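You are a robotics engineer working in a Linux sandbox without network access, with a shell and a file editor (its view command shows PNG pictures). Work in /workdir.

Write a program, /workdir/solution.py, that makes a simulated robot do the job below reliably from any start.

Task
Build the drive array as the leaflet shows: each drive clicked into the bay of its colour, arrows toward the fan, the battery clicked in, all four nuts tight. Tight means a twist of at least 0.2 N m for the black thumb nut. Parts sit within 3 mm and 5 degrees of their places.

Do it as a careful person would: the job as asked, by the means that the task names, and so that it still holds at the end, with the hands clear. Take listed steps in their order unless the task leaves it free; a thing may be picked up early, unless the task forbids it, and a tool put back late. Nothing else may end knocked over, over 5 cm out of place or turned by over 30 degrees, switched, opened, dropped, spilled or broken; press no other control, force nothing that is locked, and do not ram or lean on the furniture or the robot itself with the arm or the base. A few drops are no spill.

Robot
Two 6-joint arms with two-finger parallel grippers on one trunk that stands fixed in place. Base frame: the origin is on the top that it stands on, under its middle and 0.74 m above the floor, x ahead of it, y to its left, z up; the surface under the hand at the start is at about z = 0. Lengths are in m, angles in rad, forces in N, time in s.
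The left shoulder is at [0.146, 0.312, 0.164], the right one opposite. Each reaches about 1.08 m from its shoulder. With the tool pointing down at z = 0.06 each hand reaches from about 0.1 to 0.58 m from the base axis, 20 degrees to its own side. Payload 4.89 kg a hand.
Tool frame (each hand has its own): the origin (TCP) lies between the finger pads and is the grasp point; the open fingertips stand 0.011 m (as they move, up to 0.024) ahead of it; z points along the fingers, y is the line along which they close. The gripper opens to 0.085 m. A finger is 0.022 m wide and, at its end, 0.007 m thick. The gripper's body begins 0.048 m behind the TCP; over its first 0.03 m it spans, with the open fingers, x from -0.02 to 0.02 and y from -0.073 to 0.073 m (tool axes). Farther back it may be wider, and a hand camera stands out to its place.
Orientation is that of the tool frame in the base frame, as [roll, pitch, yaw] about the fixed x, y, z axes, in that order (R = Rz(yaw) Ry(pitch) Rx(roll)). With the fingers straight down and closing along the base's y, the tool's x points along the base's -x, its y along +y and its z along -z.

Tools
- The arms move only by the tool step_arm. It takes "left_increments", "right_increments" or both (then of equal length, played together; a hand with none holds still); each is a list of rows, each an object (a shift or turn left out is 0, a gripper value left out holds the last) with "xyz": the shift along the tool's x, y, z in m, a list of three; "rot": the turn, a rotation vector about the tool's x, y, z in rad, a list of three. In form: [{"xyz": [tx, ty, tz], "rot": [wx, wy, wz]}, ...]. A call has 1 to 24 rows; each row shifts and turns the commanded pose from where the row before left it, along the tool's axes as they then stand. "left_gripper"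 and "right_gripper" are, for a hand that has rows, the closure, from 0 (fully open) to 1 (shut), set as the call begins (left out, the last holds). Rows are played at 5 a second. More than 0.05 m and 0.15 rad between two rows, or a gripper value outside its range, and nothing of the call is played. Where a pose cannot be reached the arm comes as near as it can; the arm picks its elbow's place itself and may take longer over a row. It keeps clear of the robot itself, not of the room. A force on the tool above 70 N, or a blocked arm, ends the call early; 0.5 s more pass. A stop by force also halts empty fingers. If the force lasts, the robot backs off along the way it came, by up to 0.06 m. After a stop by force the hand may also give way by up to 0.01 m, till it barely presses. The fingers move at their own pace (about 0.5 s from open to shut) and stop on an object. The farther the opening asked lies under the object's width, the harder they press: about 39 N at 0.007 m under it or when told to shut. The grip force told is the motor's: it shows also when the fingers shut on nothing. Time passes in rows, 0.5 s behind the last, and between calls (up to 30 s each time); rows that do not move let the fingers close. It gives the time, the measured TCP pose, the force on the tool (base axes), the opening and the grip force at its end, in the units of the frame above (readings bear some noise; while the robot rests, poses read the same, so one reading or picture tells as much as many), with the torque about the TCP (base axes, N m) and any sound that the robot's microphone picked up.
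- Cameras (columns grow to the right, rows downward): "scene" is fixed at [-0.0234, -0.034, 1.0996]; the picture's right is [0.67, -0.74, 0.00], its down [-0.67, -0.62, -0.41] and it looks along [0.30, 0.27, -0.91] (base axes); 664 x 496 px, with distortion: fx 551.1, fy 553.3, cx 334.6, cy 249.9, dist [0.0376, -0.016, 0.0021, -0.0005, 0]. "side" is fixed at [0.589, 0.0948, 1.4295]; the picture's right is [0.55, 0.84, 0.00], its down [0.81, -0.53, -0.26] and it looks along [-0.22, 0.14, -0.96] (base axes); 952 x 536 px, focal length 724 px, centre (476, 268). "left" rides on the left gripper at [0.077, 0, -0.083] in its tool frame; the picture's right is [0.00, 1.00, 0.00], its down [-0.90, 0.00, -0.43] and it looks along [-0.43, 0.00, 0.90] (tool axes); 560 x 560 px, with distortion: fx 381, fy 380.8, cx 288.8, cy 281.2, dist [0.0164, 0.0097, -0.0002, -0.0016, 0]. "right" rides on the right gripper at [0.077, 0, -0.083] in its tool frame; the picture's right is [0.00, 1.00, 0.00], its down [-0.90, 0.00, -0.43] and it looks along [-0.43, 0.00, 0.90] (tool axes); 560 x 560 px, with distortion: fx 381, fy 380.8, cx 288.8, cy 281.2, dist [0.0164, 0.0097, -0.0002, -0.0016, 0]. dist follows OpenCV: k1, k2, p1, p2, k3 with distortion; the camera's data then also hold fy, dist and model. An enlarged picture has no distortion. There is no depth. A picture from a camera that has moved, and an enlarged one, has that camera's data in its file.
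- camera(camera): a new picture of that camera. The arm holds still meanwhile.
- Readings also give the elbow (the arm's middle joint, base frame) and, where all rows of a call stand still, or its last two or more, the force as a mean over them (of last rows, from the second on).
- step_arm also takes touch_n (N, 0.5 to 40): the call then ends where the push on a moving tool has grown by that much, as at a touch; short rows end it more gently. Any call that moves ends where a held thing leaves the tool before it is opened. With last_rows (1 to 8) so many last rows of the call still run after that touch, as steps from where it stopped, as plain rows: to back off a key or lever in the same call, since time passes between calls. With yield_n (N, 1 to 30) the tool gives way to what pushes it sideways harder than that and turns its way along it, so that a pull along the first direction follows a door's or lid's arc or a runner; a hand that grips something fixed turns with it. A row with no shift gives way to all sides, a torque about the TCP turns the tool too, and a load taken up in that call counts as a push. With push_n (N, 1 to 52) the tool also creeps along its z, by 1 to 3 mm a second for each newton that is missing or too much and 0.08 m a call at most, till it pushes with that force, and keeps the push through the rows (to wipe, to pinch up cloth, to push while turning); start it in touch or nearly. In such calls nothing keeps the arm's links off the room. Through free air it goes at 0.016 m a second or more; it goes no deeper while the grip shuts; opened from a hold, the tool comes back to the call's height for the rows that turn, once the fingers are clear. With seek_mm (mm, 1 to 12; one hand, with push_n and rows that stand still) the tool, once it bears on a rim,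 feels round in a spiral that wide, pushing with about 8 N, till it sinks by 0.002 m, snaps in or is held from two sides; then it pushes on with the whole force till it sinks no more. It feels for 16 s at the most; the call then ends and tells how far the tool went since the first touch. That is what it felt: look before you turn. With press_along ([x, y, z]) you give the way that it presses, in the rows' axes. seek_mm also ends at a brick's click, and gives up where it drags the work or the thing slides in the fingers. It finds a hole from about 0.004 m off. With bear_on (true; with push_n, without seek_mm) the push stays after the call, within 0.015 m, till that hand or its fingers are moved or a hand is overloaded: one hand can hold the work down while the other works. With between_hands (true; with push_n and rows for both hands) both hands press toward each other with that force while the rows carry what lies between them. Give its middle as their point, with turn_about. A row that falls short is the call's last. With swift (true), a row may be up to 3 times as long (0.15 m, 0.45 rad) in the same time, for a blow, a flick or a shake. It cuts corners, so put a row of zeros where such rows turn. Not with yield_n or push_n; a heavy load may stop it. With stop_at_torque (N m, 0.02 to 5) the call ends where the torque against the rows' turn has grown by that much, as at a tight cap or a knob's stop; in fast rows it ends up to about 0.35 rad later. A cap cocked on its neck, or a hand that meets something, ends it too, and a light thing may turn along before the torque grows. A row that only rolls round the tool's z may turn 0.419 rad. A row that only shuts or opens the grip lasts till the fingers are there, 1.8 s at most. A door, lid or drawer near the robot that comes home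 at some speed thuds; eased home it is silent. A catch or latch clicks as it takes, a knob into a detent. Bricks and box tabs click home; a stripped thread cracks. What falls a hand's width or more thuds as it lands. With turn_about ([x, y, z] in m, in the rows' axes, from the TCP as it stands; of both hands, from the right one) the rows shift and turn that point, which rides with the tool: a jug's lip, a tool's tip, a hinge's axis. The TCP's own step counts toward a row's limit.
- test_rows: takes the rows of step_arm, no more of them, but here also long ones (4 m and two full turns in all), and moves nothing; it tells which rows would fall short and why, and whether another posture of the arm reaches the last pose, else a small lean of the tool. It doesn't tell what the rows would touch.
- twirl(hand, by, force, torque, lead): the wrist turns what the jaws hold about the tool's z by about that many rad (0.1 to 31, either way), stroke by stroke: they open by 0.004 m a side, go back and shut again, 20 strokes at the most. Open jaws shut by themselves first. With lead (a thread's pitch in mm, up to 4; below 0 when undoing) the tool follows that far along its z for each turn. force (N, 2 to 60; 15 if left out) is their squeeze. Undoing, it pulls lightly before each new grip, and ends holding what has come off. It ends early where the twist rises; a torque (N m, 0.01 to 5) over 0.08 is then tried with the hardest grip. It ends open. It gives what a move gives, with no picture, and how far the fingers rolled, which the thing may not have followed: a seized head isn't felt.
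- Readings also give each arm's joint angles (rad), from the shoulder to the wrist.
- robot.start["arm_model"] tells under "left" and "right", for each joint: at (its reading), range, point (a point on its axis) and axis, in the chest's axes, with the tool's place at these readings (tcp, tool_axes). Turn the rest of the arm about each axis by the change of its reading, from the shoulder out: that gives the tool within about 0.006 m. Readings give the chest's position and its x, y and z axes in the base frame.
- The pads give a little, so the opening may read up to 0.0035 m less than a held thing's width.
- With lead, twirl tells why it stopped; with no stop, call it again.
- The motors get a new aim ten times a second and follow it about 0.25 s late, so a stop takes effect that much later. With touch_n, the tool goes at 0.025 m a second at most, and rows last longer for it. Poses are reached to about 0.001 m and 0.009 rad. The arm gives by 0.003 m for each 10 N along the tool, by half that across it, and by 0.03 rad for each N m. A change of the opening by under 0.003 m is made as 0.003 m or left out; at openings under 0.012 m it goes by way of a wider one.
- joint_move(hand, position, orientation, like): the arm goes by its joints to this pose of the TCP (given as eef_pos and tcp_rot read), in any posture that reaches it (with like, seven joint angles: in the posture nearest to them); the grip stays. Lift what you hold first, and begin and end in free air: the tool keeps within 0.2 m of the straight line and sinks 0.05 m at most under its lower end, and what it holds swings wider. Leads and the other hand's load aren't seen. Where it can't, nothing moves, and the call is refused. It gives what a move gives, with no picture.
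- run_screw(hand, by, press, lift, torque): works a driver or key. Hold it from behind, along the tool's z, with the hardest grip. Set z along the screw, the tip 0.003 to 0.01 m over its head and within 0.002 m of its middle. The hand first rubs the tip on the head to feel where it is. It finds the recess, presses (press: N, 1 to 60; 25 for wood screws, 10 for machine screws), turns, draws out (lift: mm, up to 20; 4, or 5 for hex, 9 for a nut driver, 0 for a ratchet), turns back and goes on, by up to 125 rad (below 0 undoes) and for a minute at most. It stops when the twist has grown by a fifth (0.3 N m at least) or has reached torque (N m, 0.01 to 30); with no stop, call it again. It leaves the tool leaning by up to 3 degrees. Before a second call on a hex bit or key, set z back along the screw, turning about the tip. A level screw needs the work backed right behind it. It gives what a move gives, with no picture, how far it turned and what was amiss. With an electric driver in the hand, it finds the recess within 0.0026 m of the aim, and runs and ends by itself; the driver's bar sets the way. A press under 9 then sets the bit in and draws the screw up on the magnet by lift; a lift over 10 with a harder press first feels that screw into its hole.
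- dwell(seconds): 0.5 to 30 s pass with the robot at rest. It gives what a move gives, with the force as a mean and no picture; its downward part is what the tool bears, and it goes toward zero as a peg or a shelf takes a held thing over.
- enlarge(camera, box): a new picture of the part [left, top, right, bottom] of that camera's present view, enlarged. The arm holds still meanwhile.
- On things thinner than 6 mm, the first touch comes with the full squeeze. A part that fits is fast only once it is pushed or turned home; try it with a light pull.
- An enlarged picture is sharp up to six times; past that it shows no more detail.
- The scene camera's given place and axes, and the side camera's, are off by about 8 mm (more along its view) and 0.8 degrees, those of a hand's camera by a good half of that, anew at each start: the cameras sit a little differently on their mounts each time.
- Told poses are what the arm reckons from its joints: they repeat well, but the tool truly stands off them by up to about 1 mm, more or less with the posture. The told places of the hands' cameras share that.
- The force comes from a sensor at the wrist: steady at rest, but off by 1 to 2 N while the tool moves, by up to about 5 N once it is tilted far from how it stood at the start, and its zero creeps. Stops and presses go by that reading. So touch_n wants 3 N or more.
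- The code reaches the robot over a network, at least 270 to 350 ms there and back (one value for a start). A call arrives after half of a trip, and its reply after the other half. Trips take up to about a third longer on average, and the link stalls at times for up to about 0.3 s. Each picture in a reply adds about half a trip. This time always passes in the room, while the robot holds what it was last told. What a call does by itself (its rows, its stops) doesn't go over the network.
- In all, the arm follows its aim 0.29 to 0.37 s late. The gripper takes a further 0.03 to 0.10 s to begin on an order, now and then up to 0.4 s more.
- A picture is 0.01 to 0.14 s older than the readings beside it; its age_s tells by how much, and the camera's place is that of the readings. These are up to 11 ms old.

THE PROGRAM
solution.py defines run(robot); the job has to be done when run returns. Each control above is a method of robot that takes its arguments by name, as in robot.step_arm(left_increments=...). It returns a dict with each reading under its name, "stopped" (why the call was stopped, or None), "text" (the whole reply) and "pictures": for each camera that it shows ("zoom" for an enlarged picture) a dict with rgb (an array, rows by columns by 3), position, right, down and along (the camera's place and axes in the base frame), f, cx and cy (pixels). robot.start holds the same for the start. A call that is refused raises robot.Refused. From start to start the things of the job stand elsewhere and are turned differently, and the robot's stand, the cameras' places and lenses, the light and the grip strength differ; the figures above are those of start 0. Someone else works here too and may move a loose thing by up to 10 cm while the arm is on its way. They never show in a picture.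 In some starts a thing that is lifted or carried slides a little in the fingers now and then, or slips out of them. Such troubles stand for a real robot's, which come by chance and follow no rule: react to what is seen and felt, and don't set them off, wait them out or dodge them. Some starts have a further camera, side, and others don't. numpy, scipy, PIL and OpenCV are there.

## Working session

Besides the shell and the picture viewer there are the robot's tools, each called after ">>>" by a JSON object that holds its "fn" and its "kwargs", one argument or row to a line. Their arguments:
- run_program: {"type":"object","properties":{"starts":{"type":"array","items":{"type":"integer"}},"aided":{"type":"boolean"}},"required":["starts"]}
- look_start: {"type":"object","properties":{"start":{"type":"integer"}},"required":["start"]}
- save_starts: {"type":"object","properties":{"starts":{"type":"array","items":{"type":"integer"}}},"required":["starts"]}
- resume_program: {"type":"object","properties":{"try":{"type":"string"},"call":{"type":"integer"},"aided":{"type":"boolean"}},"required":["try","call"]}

Start 0 reads:
clock: 0.0
left_eef_pos: [0.4394, 0.5491, 0.3106]
left_tcp_rot: [-3.142, 0.0, -3.14]
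left_force: [0.0, 0.0, 0.0]
left_torque: [0.0, 0.0, 0.0]
left_finger_gap: 0.085
left_grip_force: 0.0
left_joint angles: [-0.668, -0.271, 0.0, 1.895, 1.625, 1.571, -0.667]
left_elbow: [-0.0251, 0.3441, 0.5731]
right_eef_pos: [0.4748, -0.0023, 0.2829]
right_tcp_rot: [3.141, 0.0, -3.141]
right_force: [0.0, 0.0, 0.0]
right_torque: [0.0, 0.0, 0.0]
right_finger_gap: 0.085
right_grip_force: 0.1
right_joint angles: [0.559, 0.202, 0.0, 1.511, 1.714, 1.571, 0.56]
right_elbow: [0.129, -0.3688, 0.58]
chest position: [-0.0, 0.0002, 0.1641]
chest axes: [[1.0, 0.0, 0.0], [0.0, 1.0, 0.0], [0.0, 0.0, 1.0]]
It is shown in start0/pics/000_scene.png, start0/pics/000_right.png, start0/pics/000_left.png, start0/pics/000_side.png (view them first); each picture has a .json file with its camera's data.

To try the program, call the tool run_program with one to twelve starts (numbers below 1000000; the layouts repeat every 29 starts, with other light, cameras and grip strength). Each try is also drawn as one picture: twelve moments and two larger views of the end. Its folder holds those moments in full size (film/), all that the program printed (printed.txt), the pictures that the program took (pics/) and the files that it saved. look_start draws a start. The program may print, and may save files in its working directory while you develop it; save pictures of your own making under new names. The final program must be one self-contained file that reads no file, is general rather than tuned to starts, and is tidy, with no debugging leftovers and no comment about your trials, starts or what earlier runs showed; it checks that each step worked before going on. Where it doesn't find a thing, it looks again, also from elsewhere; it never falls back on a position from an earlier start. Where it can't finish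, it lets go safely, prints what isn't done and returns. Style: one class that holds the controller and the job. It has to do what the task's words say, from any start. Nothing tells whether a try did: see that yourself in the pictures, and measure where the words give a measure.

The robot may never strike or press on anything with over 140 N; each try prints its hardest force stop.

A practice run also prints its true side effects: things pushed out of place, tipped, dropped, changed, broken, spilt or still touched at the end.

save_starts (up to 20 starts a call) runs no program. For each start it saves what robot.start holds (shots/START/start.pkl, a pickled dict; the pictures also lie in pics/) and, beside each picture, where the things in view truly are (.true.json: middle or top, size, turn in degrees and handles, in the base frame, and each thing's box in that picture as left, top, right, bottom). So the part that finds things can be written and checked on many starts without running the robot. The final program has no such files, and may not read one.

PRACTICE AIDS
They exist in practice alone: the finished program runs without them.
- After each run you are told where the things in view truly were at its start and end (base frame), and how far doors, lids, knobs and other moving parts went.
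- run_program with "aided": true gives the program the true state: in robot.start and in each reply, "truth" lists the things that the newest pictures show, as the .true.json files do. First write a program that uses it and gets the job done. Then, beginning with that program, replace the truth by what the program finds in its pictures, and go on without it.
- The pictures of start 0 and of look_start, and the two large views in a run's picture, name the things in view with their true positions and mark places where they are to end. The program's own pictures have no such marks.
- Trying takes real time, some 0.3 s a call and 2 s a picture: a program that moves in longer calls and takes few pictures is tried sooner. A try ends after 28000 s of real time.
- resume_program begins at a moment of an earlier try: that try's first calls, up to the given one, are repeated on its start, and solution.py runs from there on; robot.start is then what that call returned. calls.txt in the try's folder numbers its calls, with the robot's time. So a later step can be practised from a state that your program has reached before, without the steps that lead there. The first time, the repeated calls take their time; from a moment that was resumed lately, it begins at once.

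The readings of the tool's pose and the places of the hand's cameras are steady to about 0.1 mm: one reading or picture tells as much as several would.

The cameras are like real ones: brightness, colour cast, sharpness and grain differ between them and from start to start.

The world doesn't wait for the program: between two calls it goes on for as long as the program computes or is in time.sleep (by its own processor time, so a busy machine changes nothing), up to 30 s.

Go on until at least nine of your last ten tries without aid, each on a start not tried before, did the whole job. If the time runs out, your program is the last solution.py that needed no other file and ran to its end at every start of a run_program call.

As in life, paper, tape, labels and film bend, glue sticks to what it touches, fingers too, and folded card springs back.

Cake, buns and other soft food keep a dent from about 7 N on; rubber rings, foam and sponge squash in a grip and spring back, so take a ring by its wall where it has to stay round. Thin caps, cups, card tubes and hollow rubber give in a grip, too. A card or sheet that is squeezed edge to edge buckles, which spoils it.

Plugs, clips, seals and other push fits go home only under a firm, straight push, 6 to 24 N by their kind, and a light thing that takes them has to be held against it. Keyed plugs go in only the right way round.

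```bash
cd /workdir; ls -laR . | head -50; for f in start0/pics/*.json; do echo $f; cat $f; echo; done; nproc; free -g; python3 -V; pip list 2>/dev/null
```

```text
.:
total 16
drwxr-xr-x  4 agent agent 4096 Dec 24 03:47 .
drwxr-xr-x 22 root  root  4096 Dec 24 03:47 ..
drwxr-xr-x  2 agent agent 4096 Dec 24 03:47 pics
drwxr-xr-x  3 agent agent 4096 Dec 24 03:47 start0

./pics:
total 8
drwxr-xr-x 2 agent agent 4096 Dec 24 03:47 .
drwxr-xr-x 4 agent agent 4096 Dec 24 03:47 ..

./start0:
total 12
drwxr-xr-x 3 agent agent 4096 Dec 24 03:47 .
drwxr-xr-x 4 agent agent 4096 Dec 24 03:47 ..
drwxr-xr-x 2 agent agent 4096 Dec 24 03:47 pics

./start0/pics:
total 2036
drwxr-xr-x 2 agent agent   4096 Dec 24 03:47 .
drwxr-xr-x 3 agent agent   4096 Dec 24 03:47 ..
-rw-r--r-- 1 agent agent    271 Jan  1  1970 000_left.json
-rw-r--r-- 1 agent agent 390144 Jan  1  1970 000_left.png
-rw-r--r-- 1 agent agent    275 Jan  1  1970 000_right.json
-rw-r--r-- 1 agent agent 419948 Jan  1  1970 000_right.png
-rw-r--r-- 1 agent agent    275 Jan  1  1970 000_scene.json
-rw-r--r-- 1 agent agent 444907 Jan  1  1970 000_scene.png
-rw-r--r-- 1 agent agent    193 Jan  1  1970 000_side.json
-rw-r--r-- 1 agent agent 795459 Jan  1  1970 000_side.png
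start0/pics/000_left.json
{"position": [0.3631, 0.549, 0.3928], "right": [-0.0005, 1.0, 0.0006], "down": [0.902, 0.0002, 0.4317], "along": [0.4317, 0.0007, -0.902], "f": 381.0, "cx": 288.8, "cy": 281.2, "fy": 380.8, "dist": [0.0164, 0.0097, -0.0002, -0.0016, 0], "model": "radial", "age_s": 0.082}
start0/pics/000_right.json
{"position": [0.3975, -0.0017, 0.3657], "right": [0.002, 1.0, 0.0004], "down": [0.9023, -0.0019, 0.4312], "along": [0.4312, -0.0005, -0.9023], "f": 381.0, "cx": 288.8, "cy": 281.2, "fy": 380.8, "dist": [0.0164, 0.0097, -0.0002, -0.0016, 0], "model": "radial", "age_s": 0.069}
start0/pics/000_scene.json
{"position": [-0.0234, -0.034, 1.0996], "right": [0.6738, -0.7389, 0.0], "down": [-0.6749, -0.6155, -0.407], "along": [0.3007, 0.2742, -0.9134], "f": 551.1, "cx": 334.6, "cy": 249.9, "fy": 553.3, "dist": [0.0376, -0.016, 0.0021, -0.0005, 0], "model": "radial", "age_s": 0.07}
start0/pics/000_side.json
{"position": [0.589, 0.0948, 1.4295], "right": [0.5453, 0.8383, 0.0], "down": [0.8089, -0.5262, -0.2624], "along": [-0.22, 0.1431, -0.965], "f": 724.1, "cx": 476.0, "cy": 268.0, "age_s": 0.075}
2
               total        used        free      shared  buff/cache   available
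Mem:               3           0           3           0           0           3
Swap:              0           0           0
Python 3.13.15
```

View /workdir/start0/pics/000_scene.png

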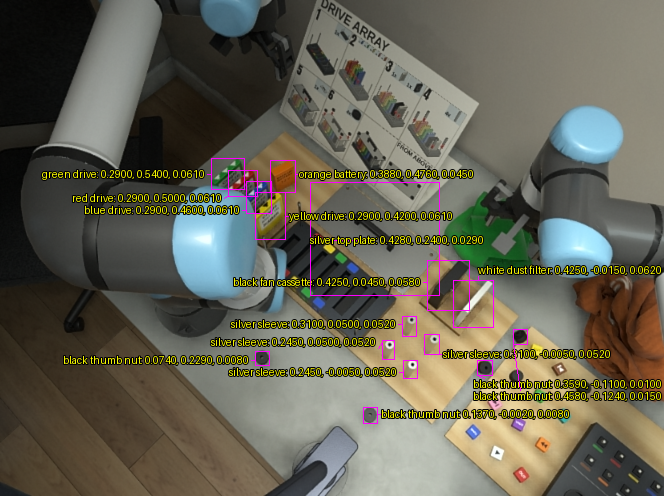

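View /workdir/start0/pics/000_side.png

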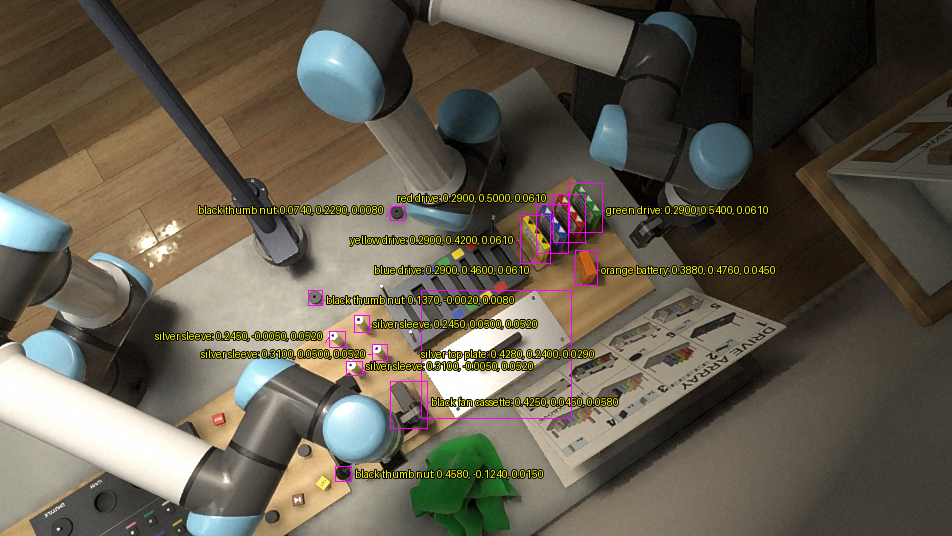

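View /workdir/start0/pics/000_left.png

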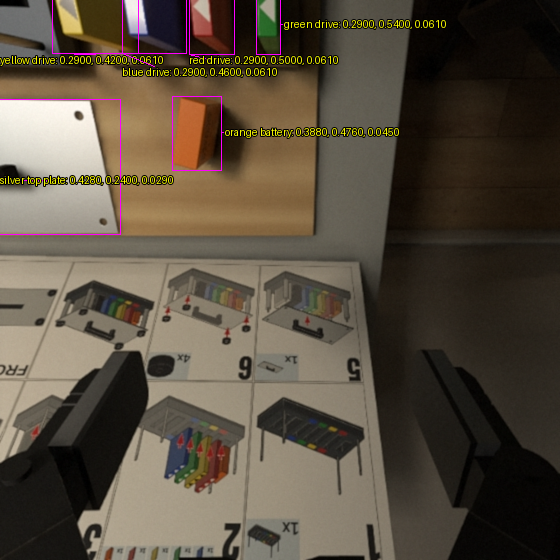

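View /workdir/start0/pics/000_right.png

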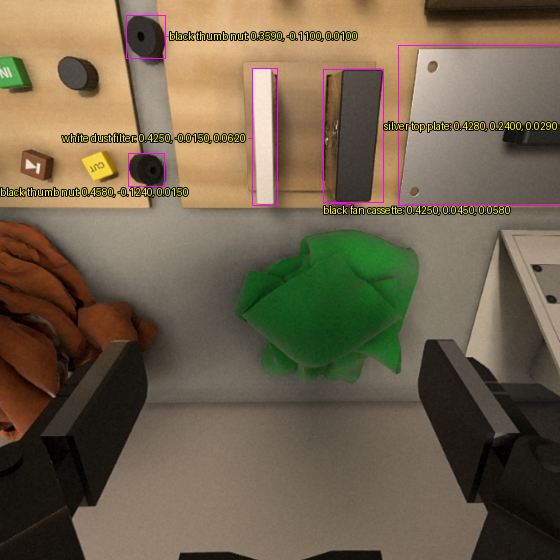

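>>> {"fn": "save_starts", "kwargs": {
  "starts": [0,1,2,3,4,5,6,7,8,9,10,11,12,13,14,15,16,17,18,19]
}}

```text
shots/0: start.pkl, pics/000_scene.true.json, pics/000_right.true.json, pics/000_left.true.json, pics/000_side.true.json
shots/1: start.pkl, pics/000_scene.true.json, pics/000_right.true.json, pics/000_left.true.json, pics/000_side.true.json
shots/2: start.pkl, pics/000_scene.true.json, pics/000_right.true.json, pics/000_left.true.json, pics/000_side.true.json
shots/3: start.pkl, pics/000_scene.true.json, pics/000_right.true.json, pics/000_left.true.json, pics/000_side.true.json
shots/4: start.pkl, pics/000_scene.true.json, pics/000_right.true.json, pics/000_left.true.json, pics/000_side.true.json
shots/5: start.pkl, pics/000_scene.true.json, pics/000_right.true.json, pics/000_left.true.json, pics/000_side.true.json
shots/6: start.pkl, pics/000_scene.true.json, pics/000_right.true.json, pics/000_left.true.json, pics/000_side.true.json
shots/7: start.pkl, pics/000_scene.true.json, pics/000_right.true.json, pics/000_left.true.json, pics/000_side.true.json
shots/8: start.pkl, pics/000_scene.true.json, pics/000_right.true.json, pics/000_left.true.json, pics/000_side.true.json
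shots/9: start.pkl, pics/000_scene.true.json, pics/000_right.true.json, pics/000_left.true.json, pics/000_side.true.json
shots/10: start.pkl, pics/000_scene.true.json, pics/000_right.true.json, pics/000_left.true.json, pics/000_side.true.json
shots/11: start.pkl, pics/000_scene.true.json, pics/000_right.true.json, pics/000_left.true.json, pics/000_side.true.json
shots/12: start.pkl, pics/000_scene.true.json, pics/000_right.true.json, pics/000_left.true.json, pics/000_side.true.json
shots/13: start.pkl, pics/000_scene.true.json, pics/000_right.true.json, pics/000_left.true.json, pics/000_side.true.json
shots/14: start.pkl, pics/000_scene.true.json, pics/000_right.true.json, pics/000_left.true.json, pics/000_side.true.json
shots/15: start.pkl, pics/000_scene.true.json, pics/000_right.true.json, pics/000_left.true.json, pics/000_side.true.json
shots/16: start.pkl, pics/000_scene.true.json, pics/000_right.true.json, pics/000_left.true.json, pics/000_side.true.json
shots/17: start.pkl, pics/000_scene.true.json, pics/000_right.true.json, pics/000_left.true.json, pics/000_side.true.json
shots/18: start.pkl, pics/000_scene.true.json, pics/000_right.true.json, pics/000_left.true.json, pics/000_side.true.json
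shots/19: start.pkl, pics/000_scene.true.json, pics/000_right.true.json, pics/000_left.true.json, pics/000_side.true.json
```

```bash
cd /workdir; ls -R shots | head -40; cat shots/0/pics/*scene*.true.json; python3 -c "import numpy,scipy,cv2,PIL;print(numpy.__version__,scipy.__version__,cv2.__version__,PIL.__version__)"
```

```text
shots:
0
1
10
11
12
13
14
15
16
17
18
19
2
3
4
5
6
7
8
9

shots/0:
pics
start.pkl

shots/0/pics:
000_left.json
000_left.png
000_left.true.json
000_right.json
000_right.png
000_right.true.json
000_scene.json
000_scene.png
000_scene.true.json
000_side.json
000_side.png
000_side.true.json

{"time_s": 0.0, "things": [{"name": "black fan cassette", "centre": [0.425, 0.045, 0.058], "size": [0.025, 0.08, 0.098], "yaw": -90.0, "tilt": 0, "foot_top_z": [0.009, 0.107], "box": [427, 260, 469, 310]}, {"name": "white dust filter", "centre": [0.425, -0.015, 0.062], "size": [0.012, 0.08, 0.106], "yaw": -90.0, "tilt": 0, "foot_top_z": [0.009, 0.115], "box": [453, 280, 493, 327]}, {"name": "silver top plate", "centre": [0.428, 0.24, 0.029], "size": [0.27, 0.125, 0.04], "yaw": -90.0, "tilt": 0, "foot_top_z": [0.009, 0.049], "box": [310, 182, 439, 295]}, {"name": "silver sleeve", "centre": [0.245, 0.05, 0.052], "size": [0.016, 0.016, 0.086], "yaw": -90.0, "tilt": 0, "foot_top_z": [0.009, 0.095], "box": [382, 340, 394, 359]}, {"name": "silver sleeve", "centre": [0.245, -0.005, 0.052], "size": [0.016, 0.016, 0.086], "yaw": -90.0, "tilt": 0, "foot_top_z": [0.009, 0.095], "box": [403, 360, 417, 378]}, {"name": "silver sleeve", "centre": [0.31, 0.05, 0.052], "size": [0.016, 0.016, 0.086], "yaw": -90.0, "tilt": 0, "foot_top_z": [0.009, 0.095], "box": [402, 316, 416, 336]}, {"name": "silver sleeve", "centre": [0.31, -0.005, 0.052], "size": [0.016, 0.016, 0.086], "yaw":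 -90.0, "tilt": 0, "foot_top_z": [0.009, 0.095], "box": [424, 334, 439, 354]}, {"name": "red drive", "centre": [0.29, 0.5, 0.061], "size": [0.013, 0.076, 0.104], "yaw": -90.0, "tilt": 0, "foot_top_z": [0.009, 0.113], "box": [228, 170, 257, 196]}, {"name": "yellow drive", "centre": [0.29, 0.42, 0.061], "size": [0.013, 0.076, 0.104], "yaw": -90.0, "tilt": 0, "foot_top_z": [0.009, 0.113], "box": [255, 192, 285, 239]}, {"name": "green drive", "centre": [0.29, 0.54, 0.061], "size": [0.013, 0.076, 0.104], "yaw": -90.0, "tilt": 0, "foot_top_z": [0.009, 0.113], "box": [211, 158, 244, 189]}, {"name": "blue drive", "centre": [0.29, 0.46, 0.061], "size": [0.013, 0.076, 0.104], "yaw": -90.0, "tilt": 0, "foot_top_z": [0.009, 0.113], "box": [246, 181, 271, 213]}, {"name": "orange battery", "centre": [0.388, 0.476, 0.045], "size": [0.02, 0.05, 0.072], "yaw": -105.0, "tilt": 0, "foot_top_z": [0.009, 0.081], "box": [270, 160, 295, 192]}, {"name": "black thumb nut", "centre": [0.074, 0.229, 0.008], "size": [0.027, 0.027, 0.016], "yaw": 36.0, "tilt": 0, "foot_top_z": [0.0, 0.016], "box": [255, 351, 269, 365]}, {"name": "black thumb nut", "centre": [0.359, -0.11, 0.01], "size": [0.027, 0.027, 0.016], "yaw": -76.0, "tilt": 20, "foot_top_z": [-0.003, 0.023], "box": [477, 360, 492, 375]}, {"name": "black thumb nut", "centre": [0.137, -0.002, 0.008], "size": [0.027, 0.027, 0.016], "yaw": 38.0, "tilt": 0, "foot_top_z": [0.0, 0.016], "box": [363, 407, 377, 423]}, {"name": "black thumb nut", "centre": [0.458, -0.124, 0.015], "size": [0.027, 0.027, 0.016], "yaw": -165.0, "tilt": 128, "foot_top_z": [-0.004, 0.034], "box": [513, 329, 527, 344]}]}2.3.5 1.16.1 4.12.0 12.3.0
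```

```bash
cd /workdir; cat > show_truth.py <<'E'
import json,glob,sys,pickle
for s in sys.argv[1:]:
    th={}
    for f in sorted(glob.glob(f'shots/{s}/pics/*.true.json')):
        for t in json.load(open(f))['things']:
            th[(t['name'],tuple(t['centre']))]=t
    st=pickle.load(open(f'shots/{s}/start.pkl','rb'))
    print('== start',s,list(st['pictures']), st['left_eef_pos'],st['right_eef_pos'])
    for k in sorted(th):
        t=th[k]; print('  ',t['name'],t['centre'],t['size'],t['yaw'],t['tilt'],{a:b for a,b in t.items() if a not in('name','centre','size','yaw','tilt','box','foot_top_z')})
E
python3 show_truth.py 0 1 2 3 4 5 6 7; python3 -c "
import pickle
st=pickle.load(open('shots/0/start.pkl','rb'))
for k,v in st.items():
    if k!='pictures': print(k,repr(v))
for k,v in st['pictures'].items(): print(k,{a:(b if a!='rgb' else b.shape) for a,b in v.items()})
"
```

```text
== start 0 ['scene', 'right', 'left', 'side'] [0.4394, 0.5491, 0.3106] [0.4748, -0.0023, 0.2829]
   black fan cassette [0.425, 0.045, 0.058] [0.025, 0.08, 0.098] -90.0 0 {}
   black thumb nut [0.074, 0.229, 0.008] [0.027, 0.027, 0.016] 36.0 0 {}
   black thumb nut [0.137, -0.002, 0.008] [0.027, 0.027, 0.016] 38.0 0 {}
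   black thumb nut [0.359, -0.11, 0.01] [0.027, 0.027, 0.016] -76.0 20 {}
   black thumb nut [0.458, -0.124, 0.015] [0.027, 0.027, 0.016] -165.0 128 {}
   blue drive [0.29, 0.46, 0.061] [0.013, 0.076, 0.104] -90.0 0 {}
   green drive [0.29, 0.54, 0.061] [0.013, 0.076, 0.104] -90.0 0 {}
   orange battery [0.388, 0.476, 0.045] [0.02, 0.05, 0.072] -105.0 0 {}
   red drive [0.29, 0.5, 0.061] [0.013, 0.076, 0.104] -90.0 0 {}
   silver sleeve [0.245, -0.005, 0.052] [0.016, 0.016, 0.086] -90.0 0 {}
   silver sleeve [0.245, 0.05, 0.052] [0.016, 0.016, 0.086] -90.0 0 {}
   silver sleeve [0.31, -0.005, 0.052] [0.016, 0.016, 0.086] -90.0 0 {}
   silver sleeve [0.31, 0.05, 0.052] [0.016, 0.016, 0.086] -90.0 0 {}
   silver top plate [0.428, 0.24, 0.029] [0.27, 0.125, 0.04] -90.0 0 {}
   white dust filter [0.425, -0.015, 0.062] [0.012, 0.08, 0.106] -90.0 0 {}
   yellow drive [0.29, 0.42, 0.061] [0.013, 0.076, 0.104] -90.0 0 {}
== start 1 ['scene', 'right', 'left', 'side'] [0.5442, 0.1362, 0.3595] [0.6035, -0.3386, 0.2782]
   black fan cassette [0.375, -0.105, 0.058] [0.025, 0.08, 0.098] -90.0 0 {}
   black thumb nut [0.098, -0.119, 0.008] [0.027, 0.027, 0.016] -149.0 0 {}
   black thumb nut [0.241, -0.228, 0.017] [0.027, 0.027, 0.016] -116.0 0 {}
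   black thumb nut [0.303, -0.238, 0.017] [0.027, 0.027, 0.016] -73.0 0 {}
   black thumb nut [0.423, -0.229, 0.017] [0.027, 0.027, 0.016] 137.0 0 {}
   blue drive [0.24, 0.31, 0.061] [0.013, 0.076, 0.104] -90.0 0 {}
   green drive [0.24, 0.39, 0.061] [0.013, 0.076, 0.104] -90.0 0 {}
   orange battery [0.349, 0.346, 0.045] [0.02, 0.05, 0.072] 162.0 0 {}
   red drive [0.24, 0.35, 0.061] [0.013, 0.076, 0.104] -90.0 0 {}
   silver sleeve [0.195, -0.155, 0.052] [0.016, 0.016, 0.086] -90.0 0 {}
   silver sleeve [0.195, -0.1, 0.052] [0.016, 0.016, 0.086] -90.0 0 {}
   silver sleeve [0.26, -0.155, 0.052] [0.016, 0.016, 0.086] -90.0 0 {}
   silver sleeve [0.26, -0.1, 0.052] [0.016, 0.016, 0.086] -90.0 0 {}
   silver top plate [0.378, 0.09, 0.029] [0.27, 0.125, 0.04] -90.0 0 {}
   white dust filter [0.375, -0.165, 0.062] [0.012, 0.08, 0.106] -90.0 0 {}
   yellow drive [0.24, 0.27, 0.061] [0.013, 0.076, 0.104] -90.0 0 {}
== start 2 ['scene', 'right', 'left', 'side'] [0.5307, 0.1822, 0.2738] [0.5177, -0.3123, 0.299]
   black fan cassette [0.375, -0.105, 0.058] [0.025, 0.08, 0.098] -90.0 0 {}
   black thumb nut [0.025, -0.171, 0.008] [0.027, 0.027, 0.016] 66.0 0 {}
   black thumb nut [0.253, -0.235, 0.017] [0.027, 0.027, 0.016] 26.0 0 {}
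   black thumb nut [0.298, -0.111, 0.017] [0.027, 0.027, 0.016] -88.0 0 {}
   black thumb nut [0.382, -0.27, 0.01] [0.027, 0.027, 0.016] 173.0 19 {}
   blue drive [0.24, 0.31, 0.061] [0.013, 0.076, 0.104] -90.0 0 {}
   green drive [0.24, 0.39, 0.061] [0.013, 0.076, 0.104] -90.0 0 {}
   orange battery [0.323, 0.326, 0.045] [0.02, 0.05, 0.072] 71.0 0 {}
   red drive [0.24, 0.35, 0.061] [0.013, 0.076, 0.104] -90.0 0 {}
   silver sleeve [0.195, -0.155, 0.052] [0.016, 0.016, 0.086] -90.0 0 {}
   silver sleeve [0.195, -0.1, 0.052] [0.016, 0.016, 0.086] -90.0 0 {}
   silver sleeve [0.26, -0.155, 0.052] [0.016, 0.016, 0.086] -90.0 0 {}
   silver sleeve [0.26, -0.1, 0.052] [0.016, 0.016, 0.086] -90.0 0 {}
   silver top plate [0.378, 0.09, 0.029] [0.27, 0.125, 0.04] -90.0 0 {}
   white dust filter [0.375, -0.165, 0.062] [0.012, 0.08, 0.106] -90.0 0 {}
   yellow drive [0.24, 0.27, 0.061] [0.013, 0.076, 0.104] -90.0 0 {}
== start 3 ['scene', 'right', 'left', 'side'] [0.5338, 0.1723, 0.2981] [0.5605, -0.333, 0.3309]
   black fan cassette [0.425, -0.105, 0.058] [0.025, 0.08, 0.098] -90.0 0 {}
   black thumb nut [0.149, -0.26, 0.008] [0.027, 0.027, 0.016] 0.0 0 {}
   black thumb nut [0.16, -0.064, 0.008] [0.027, 0.027, 0.016] 140.0 0 {}
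   black thumb nut [0.317, -0.259, 0.01] [0.027, 0.027, 0.016] 26.0 22 {}
   black thumb nut [0.38, -0.201, 0.017] [0.027, 0.027, 0.016] -92.0 0 {}
   blue drive [0.29, 0.31, 0.061] [0.013, 0.076, 0.104] -90.0 0 {}
   green drive [0.29, 0.39, 0.061] [0.013, 0.076, 0.104] -90.0 0 {}
   orange battery [0.407, 0.378, 0.045] [0.02, 0.05, 0.072] 80.0 0 {}
   red drive [0.29, 0.35, 0.061] [0.013, 0.076, 0.104] -90.0 0 {}
   silver sleeve [0.245, -0.155, 0.052] [0.016, 0.016, 0.086] -90.0 0 {}
   silver sleeve [0.245, -0.1, 0.052] [0.016, 0.016, 0.086] -90.0 0 {}
   silver sleeve [0.31, -0.155, 0.052] [0.016, 0.016, 0.086] -90.0 0 {}
   silver sleeve [0.31, -0.1, 0.052] [0.016, 0.016, 0.086] -90.0 0 {}
   silver top plate [0.427, 0.073, 0.029] [0.27, 0.125, 0.04] 91.0 0 {}
   white dust filter [0.425, -0.165, 0.062] [0.012, 0.08, 0.106] -90.0 0 {}
   yellow drive [0.29, 0.27, 0.061] [0.013, 0.076, 0.104] -90.0 0 {}
== start 4 ['scene', 'right', 'left', 'side'] [0.5534, 0.0911, 0.2594] [0.4769, -0.2954, 0.355]
   black fan cassette [0.392, -0.304, 0.031] [0.025, 0.08, 0.098] 163.0 90 {}
   black thumb nut [0.019, -0.165, 0.008] [0.027, 0.027, 0.016] 151.0 0 {}
   black thumb nut [0.107, -0.166, 0.008] [0.027, 0.027, 0.016] -79.0 0 {}
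   black thumb nut [0.113, -0.04, 0.008] [0.027, 0.027, 0.016] 57.0 0 {}
   black thumb nut [0.296, -0.206, 0.017] [0.027, 0.027, 0.016] -80.0 0 {}
   blue drive [0.24, 0.31, 0.061] [0.013, 0.076, 0.104] -90.0 0 {}
   green drive [0.24, 0.39, 0.061] [0.013, 0.076, 0.104] -90.0 0 {}
   orange battery [0.334, 0.269, 0.045] [0.02, 0.05, 0.072] -39.0 0 {}
   red drive [0.24, 0.35, 0.061] [0.013, 0.076, 0.104] -90.0 0 {}
   silver sleeve [0.195, -0.155, 0.052] [0.016, 0.016, 0.086] -90.0 0 {}
   silver sleeve [0.195, -0.1, 0.052] [0.016, 0.016, 0.086] -90.0 0 {}
   silver sleeve [0.26, -0.155, 0.052] [0.016, 0.016, 0.086] -90.0 0 {}
   silver sleeve [0.26, -0.1, 0.052] [0.016, 0.016, 0.086] -90.0 0 {}
   silver top plate [0.378, 0.09, 0.029] [0.27, 0.125, 0.04] -90.0 0 {}
   white dust filter [0.375, -0.165, 0.062] [0.012, 0.08, 0.106] -90.0 0 {}
   yellow drive [0.24, 0.27, 0.061] [0.013, 0.076, 0.104] -90.0 0 {}
== start 5 ['scene', 'right', 'left', 'side'] [0.4666, 0.5882, 0.3337] [0.3873, 0.0314, 0.3171]
   black fan cassette [0.425, 0.045, 0.058] [0.025, 0.08, 0.098] -90.0 0 {}
   black thumb nut [0.119, 0.105, 0.008] [0.027, 0.027, 0.016] 45.0 0 {}
   black thumb nut [0.15, -0.097, 0.008] [0.027, 0.027, 0.016] -120.0 0 {}
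   black thumb nut [0.252, -0.091, 0.017] [0.027, 0.027, 0.016] 138.0 0 {}
   black thumb nut [0.337, -0.117, 0.01] [0.027, 0.027, 0.016] -94.0 16 {}
   blue drive [0.29, 0.46, 0.061] [0.013, 0.076, 0.104] -90.0 0 {}
   green drive [0.29, 0.54, 0.061] [0.013, 0.076, 0.104] -90.0 0 {}
   orange battery [0.462, 0.539, 0.045] [0.02, 0.05, 0.072] 45.0 0 {}
   red drive [0.29, 0.5, 0.061] [0.013, 0.076, 0.104] -90.0 0 {}
   silver sleeve [0.245, -0.005, 0.052] [0.016, 0.016, 0.086] -90.0 0 {}
   silver sleeve [0.245, 0.05, 0.052] [0.016, 0.016, 0.086] -90.0 0 {}
   silver sleeve [0.31, -0.005, 0.052] [0.016, 0.016, 0.086] -90.0 0 {}
   silver sleeve [0.31, 0.05, 0.052] [0.016, 0.016, 0.086] -90.0 0 {}
   silver top plate [0.428, 0.24, 0.029] [0.27, 0.125, 0.04] -90.0 0 {}
   white dust filter [0.425, -0.015, 0.062] [0.012, 0.08, 0.106] -90.0 0 {}
   yellow drive [0.29, 0.42, 0.061] [0.013, 0.076, 0.104] -90.0 0 {}
== start 6 ['scene', 'right', 'left', 'side'] [0.5369, 0.1606, 0.3016] [0.5421, -0.3308, 0.3537]
   black fan cassette [0.252, -0.219, 0.058] [0.025, 0.08, 0.098] -6.0 0 {}
   black thumb nut [0.069, -0.109, 0.008] [0.027, 0.027, 0.016] -101.0 0 {}
   black thumb nut [0.087, -0.16, 0.008] [0.027, 0.027, 0.016] -18.0 0 {}
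   black thumb nut [0.147, -0.13, 0.012] [0.027, 0.027, 0.016] 57.0 46 {}
   black thumb nut [0.397, -0.235, 0.017] [0.027, 0.027, 0.016] -95.0 0 {}
   blue drive [0.24, 0.31, 0.061] [0.013, 0.076, 0.104] -90.0 0 {}
   green drive [0.24, 0.39, 0.061] [0.013, 0.076, 0.104] -90.0 0 {}
   orange battery [0.386, 0.358, 0.045] [0.02, 0.05, 0.072] -2.0 0 {}
   red drive [0.24, 0.35, 0.061] [0.013, 0.076, 0.104] -90.0 0 {}
   silver sleeve [0.195, -0.155, 0.052] [0.016, 0.016, 0.086] -90.0 0 {}
   silver sleeve [0.195, -0.1, 0.052] [0.016, 0.016, 0.086] -90.0 0 {}
   silver sleeve [0.26, -0.155, 0.052] [0.016, 0.016, 0.086] -90.0 0 {}
   silver sleeve [0.26, -0.1, 0.052] [0.016, 0.016, 0.086] -90.0 0 {}
   silver top plate [0.378, 0.09, 0.029] [0.27, 0.125, 0.04] -90.0 0 {}
   white dust filter [0.375, -0.165, 0.062] [0.012, 0.08, 0.106] -90.0 0 {}
   yellow drive [0.24, 0.27, 0.061] [0.013, 0.076, 0.104] -90.0 0 {}
== start 7 ['scene', 'right', 'left', 'side'] [0.5526, 0.0933, 0.2782] [0.4791, -0.292, 0.3475]
   black fan cassette [0.375, -0.105, 0.058] [0.025, 0.08, 0.098] -90.0 0 {}
   black thumb nut [0.09, -0.048, 0.008] [0.027, 0.027, 0.016] 95.0 0 {}
   black thumb nut [0.143, -0.221, 0.01] [0.027, 0.027, 0.016] 153.0 17 {}
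   black thumb nut [0.161, -0.27, 0.01] [0.027, 0.027, 0.016] 84.0 19 {}
   black thumb nut [0.366, -0.205, 0.017] [0.027, 0.027, 0.016] -159.0 0 {}
   blue drive [0.24, 0.31, 0.061] [0.013, 0.076, 0.104] -90.0 0 {}
   green drive [0.24, 0.39, 0.061] [0.013, 0.076, 0.104] -90.0 0 {}
   orange battery [0.392, 0.348, 0.045] [0.02, 0.05, 0.072] 47.0 0 {}
   red drive [0.24, 0.35, 0.061] [0.013, 0.076, 0.104] -90.0 0 {}
   silver sleeve [0.195, -0.155, 0.052] [0.016, 0.016, 0.086] -90.0 0 {}
   silver sleeve [0.195, -0.1, 0.052] [0.016, 0.016, 0.086] -90.0 0 {}
   silver sleeve [0.26, -0.155, 0.052] [0.016, 0.016, 0.086] -90.0 0 {}
   silver sleeve [0.26, -0.1, 0.052] [0.016, 0.016, 0.086] -90.0 0 {}
   silver top plate [0.378, 0.09, 0.029] [0.27, 0.125, 0.04] -90.0 0 {}
   white dust filter [0.375, -0.165, 0.062] [0.012, 0.08, 0.106] -90.0 0 {}
   yellow drive [0.24, 0.27, 0.061] [0.013, 0.076, 0.104] -90.0 0 {}
stopped None
text 'clock: 0.0\nleft_eef_pos: [0.4394, 0.5491, 0.3106]\nleft_tcp_rot: [-3.142, 0.0, -3.14]\nleft_force: [0.0, 0.0, 0.0]\nleft_torque: [0.0, 0.0, 0.0]\nleft_finger_gap: 0.085\nleft_grip_force: 0.0\nleft_joint angles: [-0.668, -0.271, 0.0, 1.895, 1.625, 1.571, -0.667]\nleft_elbow: [-0.0251, 0.3441, 0.5731]\nright_eef_pos: [0.4748, -0.0023, 0.2829]\nright_tcp_rot: [3.141, 0.0, -3.141]\nright_force: [0.0, 0.0, 0.0]\nright_torque: [0.0, 0.0, 0.0]\nright_finger_gap: 0.085\nright_grip_force: 0.1\nright_joint angles: [0.559, 0.202, 0.0, 1.511, 1.714, 1.571, 0.56]\nright_elbow: [0.129, -0.3688, 0.58]\nchest position: [-0.0, 0.0002, 0.1641]\nchest axes: [[1.0, 0.0, 0.0], [0.0, 1.0, 0.0], [0.0, 0.0, 1.0]]'
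clock 0.0
left_eef_pos [0.4394, 0.5491, 0.3106]
left_tcp_rot [-3.142, 0.0, -3.14]
left_force [0.0, 0.0, 0.0]
left_torque [0.0, 0.0, 0.0]
left_finger_gap 0.085
left_grip_force 0.0
left_joint angles [-0.668, -0.271, 0.0, 1.895, 1.625, 1.571, -0.667]
left_elbow [-0.0251, 0.3441, 0.5731]
right_eef_pos [0.4748, -0.0023, 0.2829]
right_tcp_rot [3.141, 0.0, -3.141]
right_force [0.0, 0.0, 0.0]
right_torque [0.0, 0.0, 0.0]
right_finger_gap 0.085
right_grip_force 0.1
right_joint angles [0.559, 0.202, 0.0, 1.511, 1.714, 1.571, 0.56]
right_elbow [0.129, -0.3688, 0.58]
chest position [-0.0, 0.0002, 0.1641]
chest axes [[1.0, 0.0, 0.0], [0.0, 1.0, 0.0], [0.0, 0.0, 1.0]]
arm_model {'left': {'at': [-0.66864, -0.27122, 0.0, 1.89578, 1.62508, 1.57062, -0.66672], 'range': [[-2.96706, 2.96706], [-1.65806, 1.95477], [0.0, 0.0], [0.03491, 2.86234], [-1.15192, 4.76475], [-2.96706, 2.96706], [-3.05433, 3.05433]], 'point': [[0.06, 0.42, 0.0], [0.1456, 0.3117, 0.0], [0.1456, 0.3117, 0.0], [-0.025, 0.3439, 0.4095], [0.2821, 0.5866, 0.3885], [0.3608, 0.4869, 0.3885], [0.4394, 0.549, 0.2886]], 'axis': [[0.0, 0.0, -1.0], [-0.62, 0.7846, 0.0], [0.0, 0.0, 0.0], [-0.62, 0.7846, 0.0], [0.62, -0.7846, 0.0], [0.7846, 0.62, 0.0007], [-0.0007, -0.0003, 1.0]], 'slides': [False, False, False, False, False, False, False], 'tcp': [0.4395, 0.549, 0.1465], 'tool_axes': [[-1.0, -0.0019, -0.0007], [-0.0019, 1.0, 0.0003], [0.0007, 0.0003, -1.0]]}, 'right': {'at': [0.55938, 0.20193, 0.0, 1.51128, 1.71322, 1.57097, 0.55973], 'range': [[-2.96706, 2.96706], [-1.65806, 1.95477], [0.0, 0.0], [0.03491, 2.86234], [-1.15192, 4.76475], [-2.96706, 2.96706], [-3.05433, 3.05433]], 'point': [[0.06, -0.42, 0.0], [-0.0132, -0.303, 0.0], [-0.0132, -0.303, 0.0], [0.1285, -0.3688, 0.4164], [0.4574, -0.1629, 0.3608], [0.39, -0.0553, 0.3608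], [0.4748, -0.0022, 0.2608]], 'axis': [[0.0, 0.0, 1.0], [-0.5306, 0.8476, 0.0], [0.0, 0.0, 0.0], [-0.5306, 0.8476, 0.0], [0.5306, -0.8476, 0.0], [-0.8476, -0.5306, 0.0], [0.0001, -0.0001, -1.0]], 'slides': [False, False, False, False, False, False, False], 'tcp': [0.4748, -0.0023, 0.1187], 'tool_axes': [[-1.0, 0.0004, -0.0001], [0.0004, 1.0, -0.0001], [0.0001, -0.0001, -1.0]]}}
scene {'position': array([-0.0234, -0.034 ,  1.0996]), 'right': array([ 0.6738, -0.7389,  0.    ]), 'down': array([-0.6749, -0.6155, -0.407 ]), 'along': array([ 0.3007,  0.2742, -0.9134]), 'f': 551.1, 'cx': 334.6, 'cy': 249.9, 'fy': 553.3, 'dist': array([ 0.0376, -0.016 ,  0.0021, -0.0005,  0.    ]), 'model': 'radial', 'age_s': 0.07, 'rgb': (496, 664, 3)}
right {'position': array([ 0.3975, -0.0017,  0.3657]), 'right': array([2.e-03, 1.e+00, 4.e-04]), 'down': array([ 0.9023, -0.0019,  0.4312]), 'along': array([ 4.312e-01, -5.000e-04, -9.023e-01]), 'f': 381.0, 'cx': 288.8, 'cy': 281.2, 'fy': 380.8, 'dist': array([ 0.0164,  0.0097, -0.0002, -0.0016,  0.    ]), 'model': 'radial', 'age_s': 0.069, 'rgb': (560, 560, 3)}
left {'position': array([0.3631, 0.549 , 0.3928]), 'right': array([-5.e-04,  1.e+00,  6.e-04]), 'down': array([9.020e-01, 2.000e-04, 4.317e-01]), 'along': array([ 4.317e-01,  7.000e-04, -9.020e-01]), 'f': 381.0, 'cx': 288.8, 'cy': 281.2, 'fy': 380.8, 'dist': array([ 0.0164,  0.0097, -0.0002, -0.0016,  0.    ]), 'model': 'radial', 'age_s': 0.082, 'rgb': (560, 560, 3)}
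side {'position': array([0.589 , 0.0948, 1.4295]), 'right': array([0.5453, 0.8383, 0.    ]), 'down': array([ 0.8089, -0.5262, -0.2624]), 'along': array([-0.22  ,  0.1431, -0.965 ]), 'f': 724.1, 'cx': 476.0, 'cy': 268.0, 'age_s': 0.075, 'rgb': (536, 952, 3)}
```

>>> {"fn": "save_starts", "kwargs": {
  "starts": [20,21,22,23,24,25,26,27,28,29,30]
}}

```text
shots/20: start.pkl, pics/000_scene.true.json, pics/000_right.true.json, pics/000_left.true.json, pics/000_side.true.json
shots/21: start.pkl, pics/000_scene.true.json, pics/000_right.true.json, pics/000_left.true.json, pics/000_side.true.json
shots/22: start.pkl, pics/000_scene.true.json, pics/000_right.true.json, pics/000_left.true.json, pics/000_side.true.json
shots/23: start.pkl, pics/000_scene.true.json, pics/000_right.true.json, pics/000_left.true.json, pics/000_side.true.json
shots/24: start.pkl, pics/000_scene.true.json, pics/000_right.true.json, pics/000_left.true.json, pics/000_side.true.json
shots/25: start.pkl, pics/000_scene.true.json, pics/000_right.true.json, pics/000_left.true.json, pics/000_side.true.json
shots/26: start.pkl, pics/000_scene.true.json, pics/000_right.true.json, pics/000_left.true.json, pics/000_side.true.json
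shots/27: start.pkl, pics/000_scene.true.json, pics/000_right.true.json, pics/000_left.true.json, pics/000_side.true.json
shots/28: start.pkl, pics/000_scene.true.json, pics/000_right.true.json, pics/000_left.true.json, pics/000_side.true.json
shots/29: start.pkl, pics/000_scene.true.json, pics/000_right.true.json, pics/000_left.true.json, pics/000_side.true.json
shots/30: start.pkl, pics/000_scene.true.json, pics/000_right.true.json, pics/000_left.true.json, pics/000_side.true.json
```

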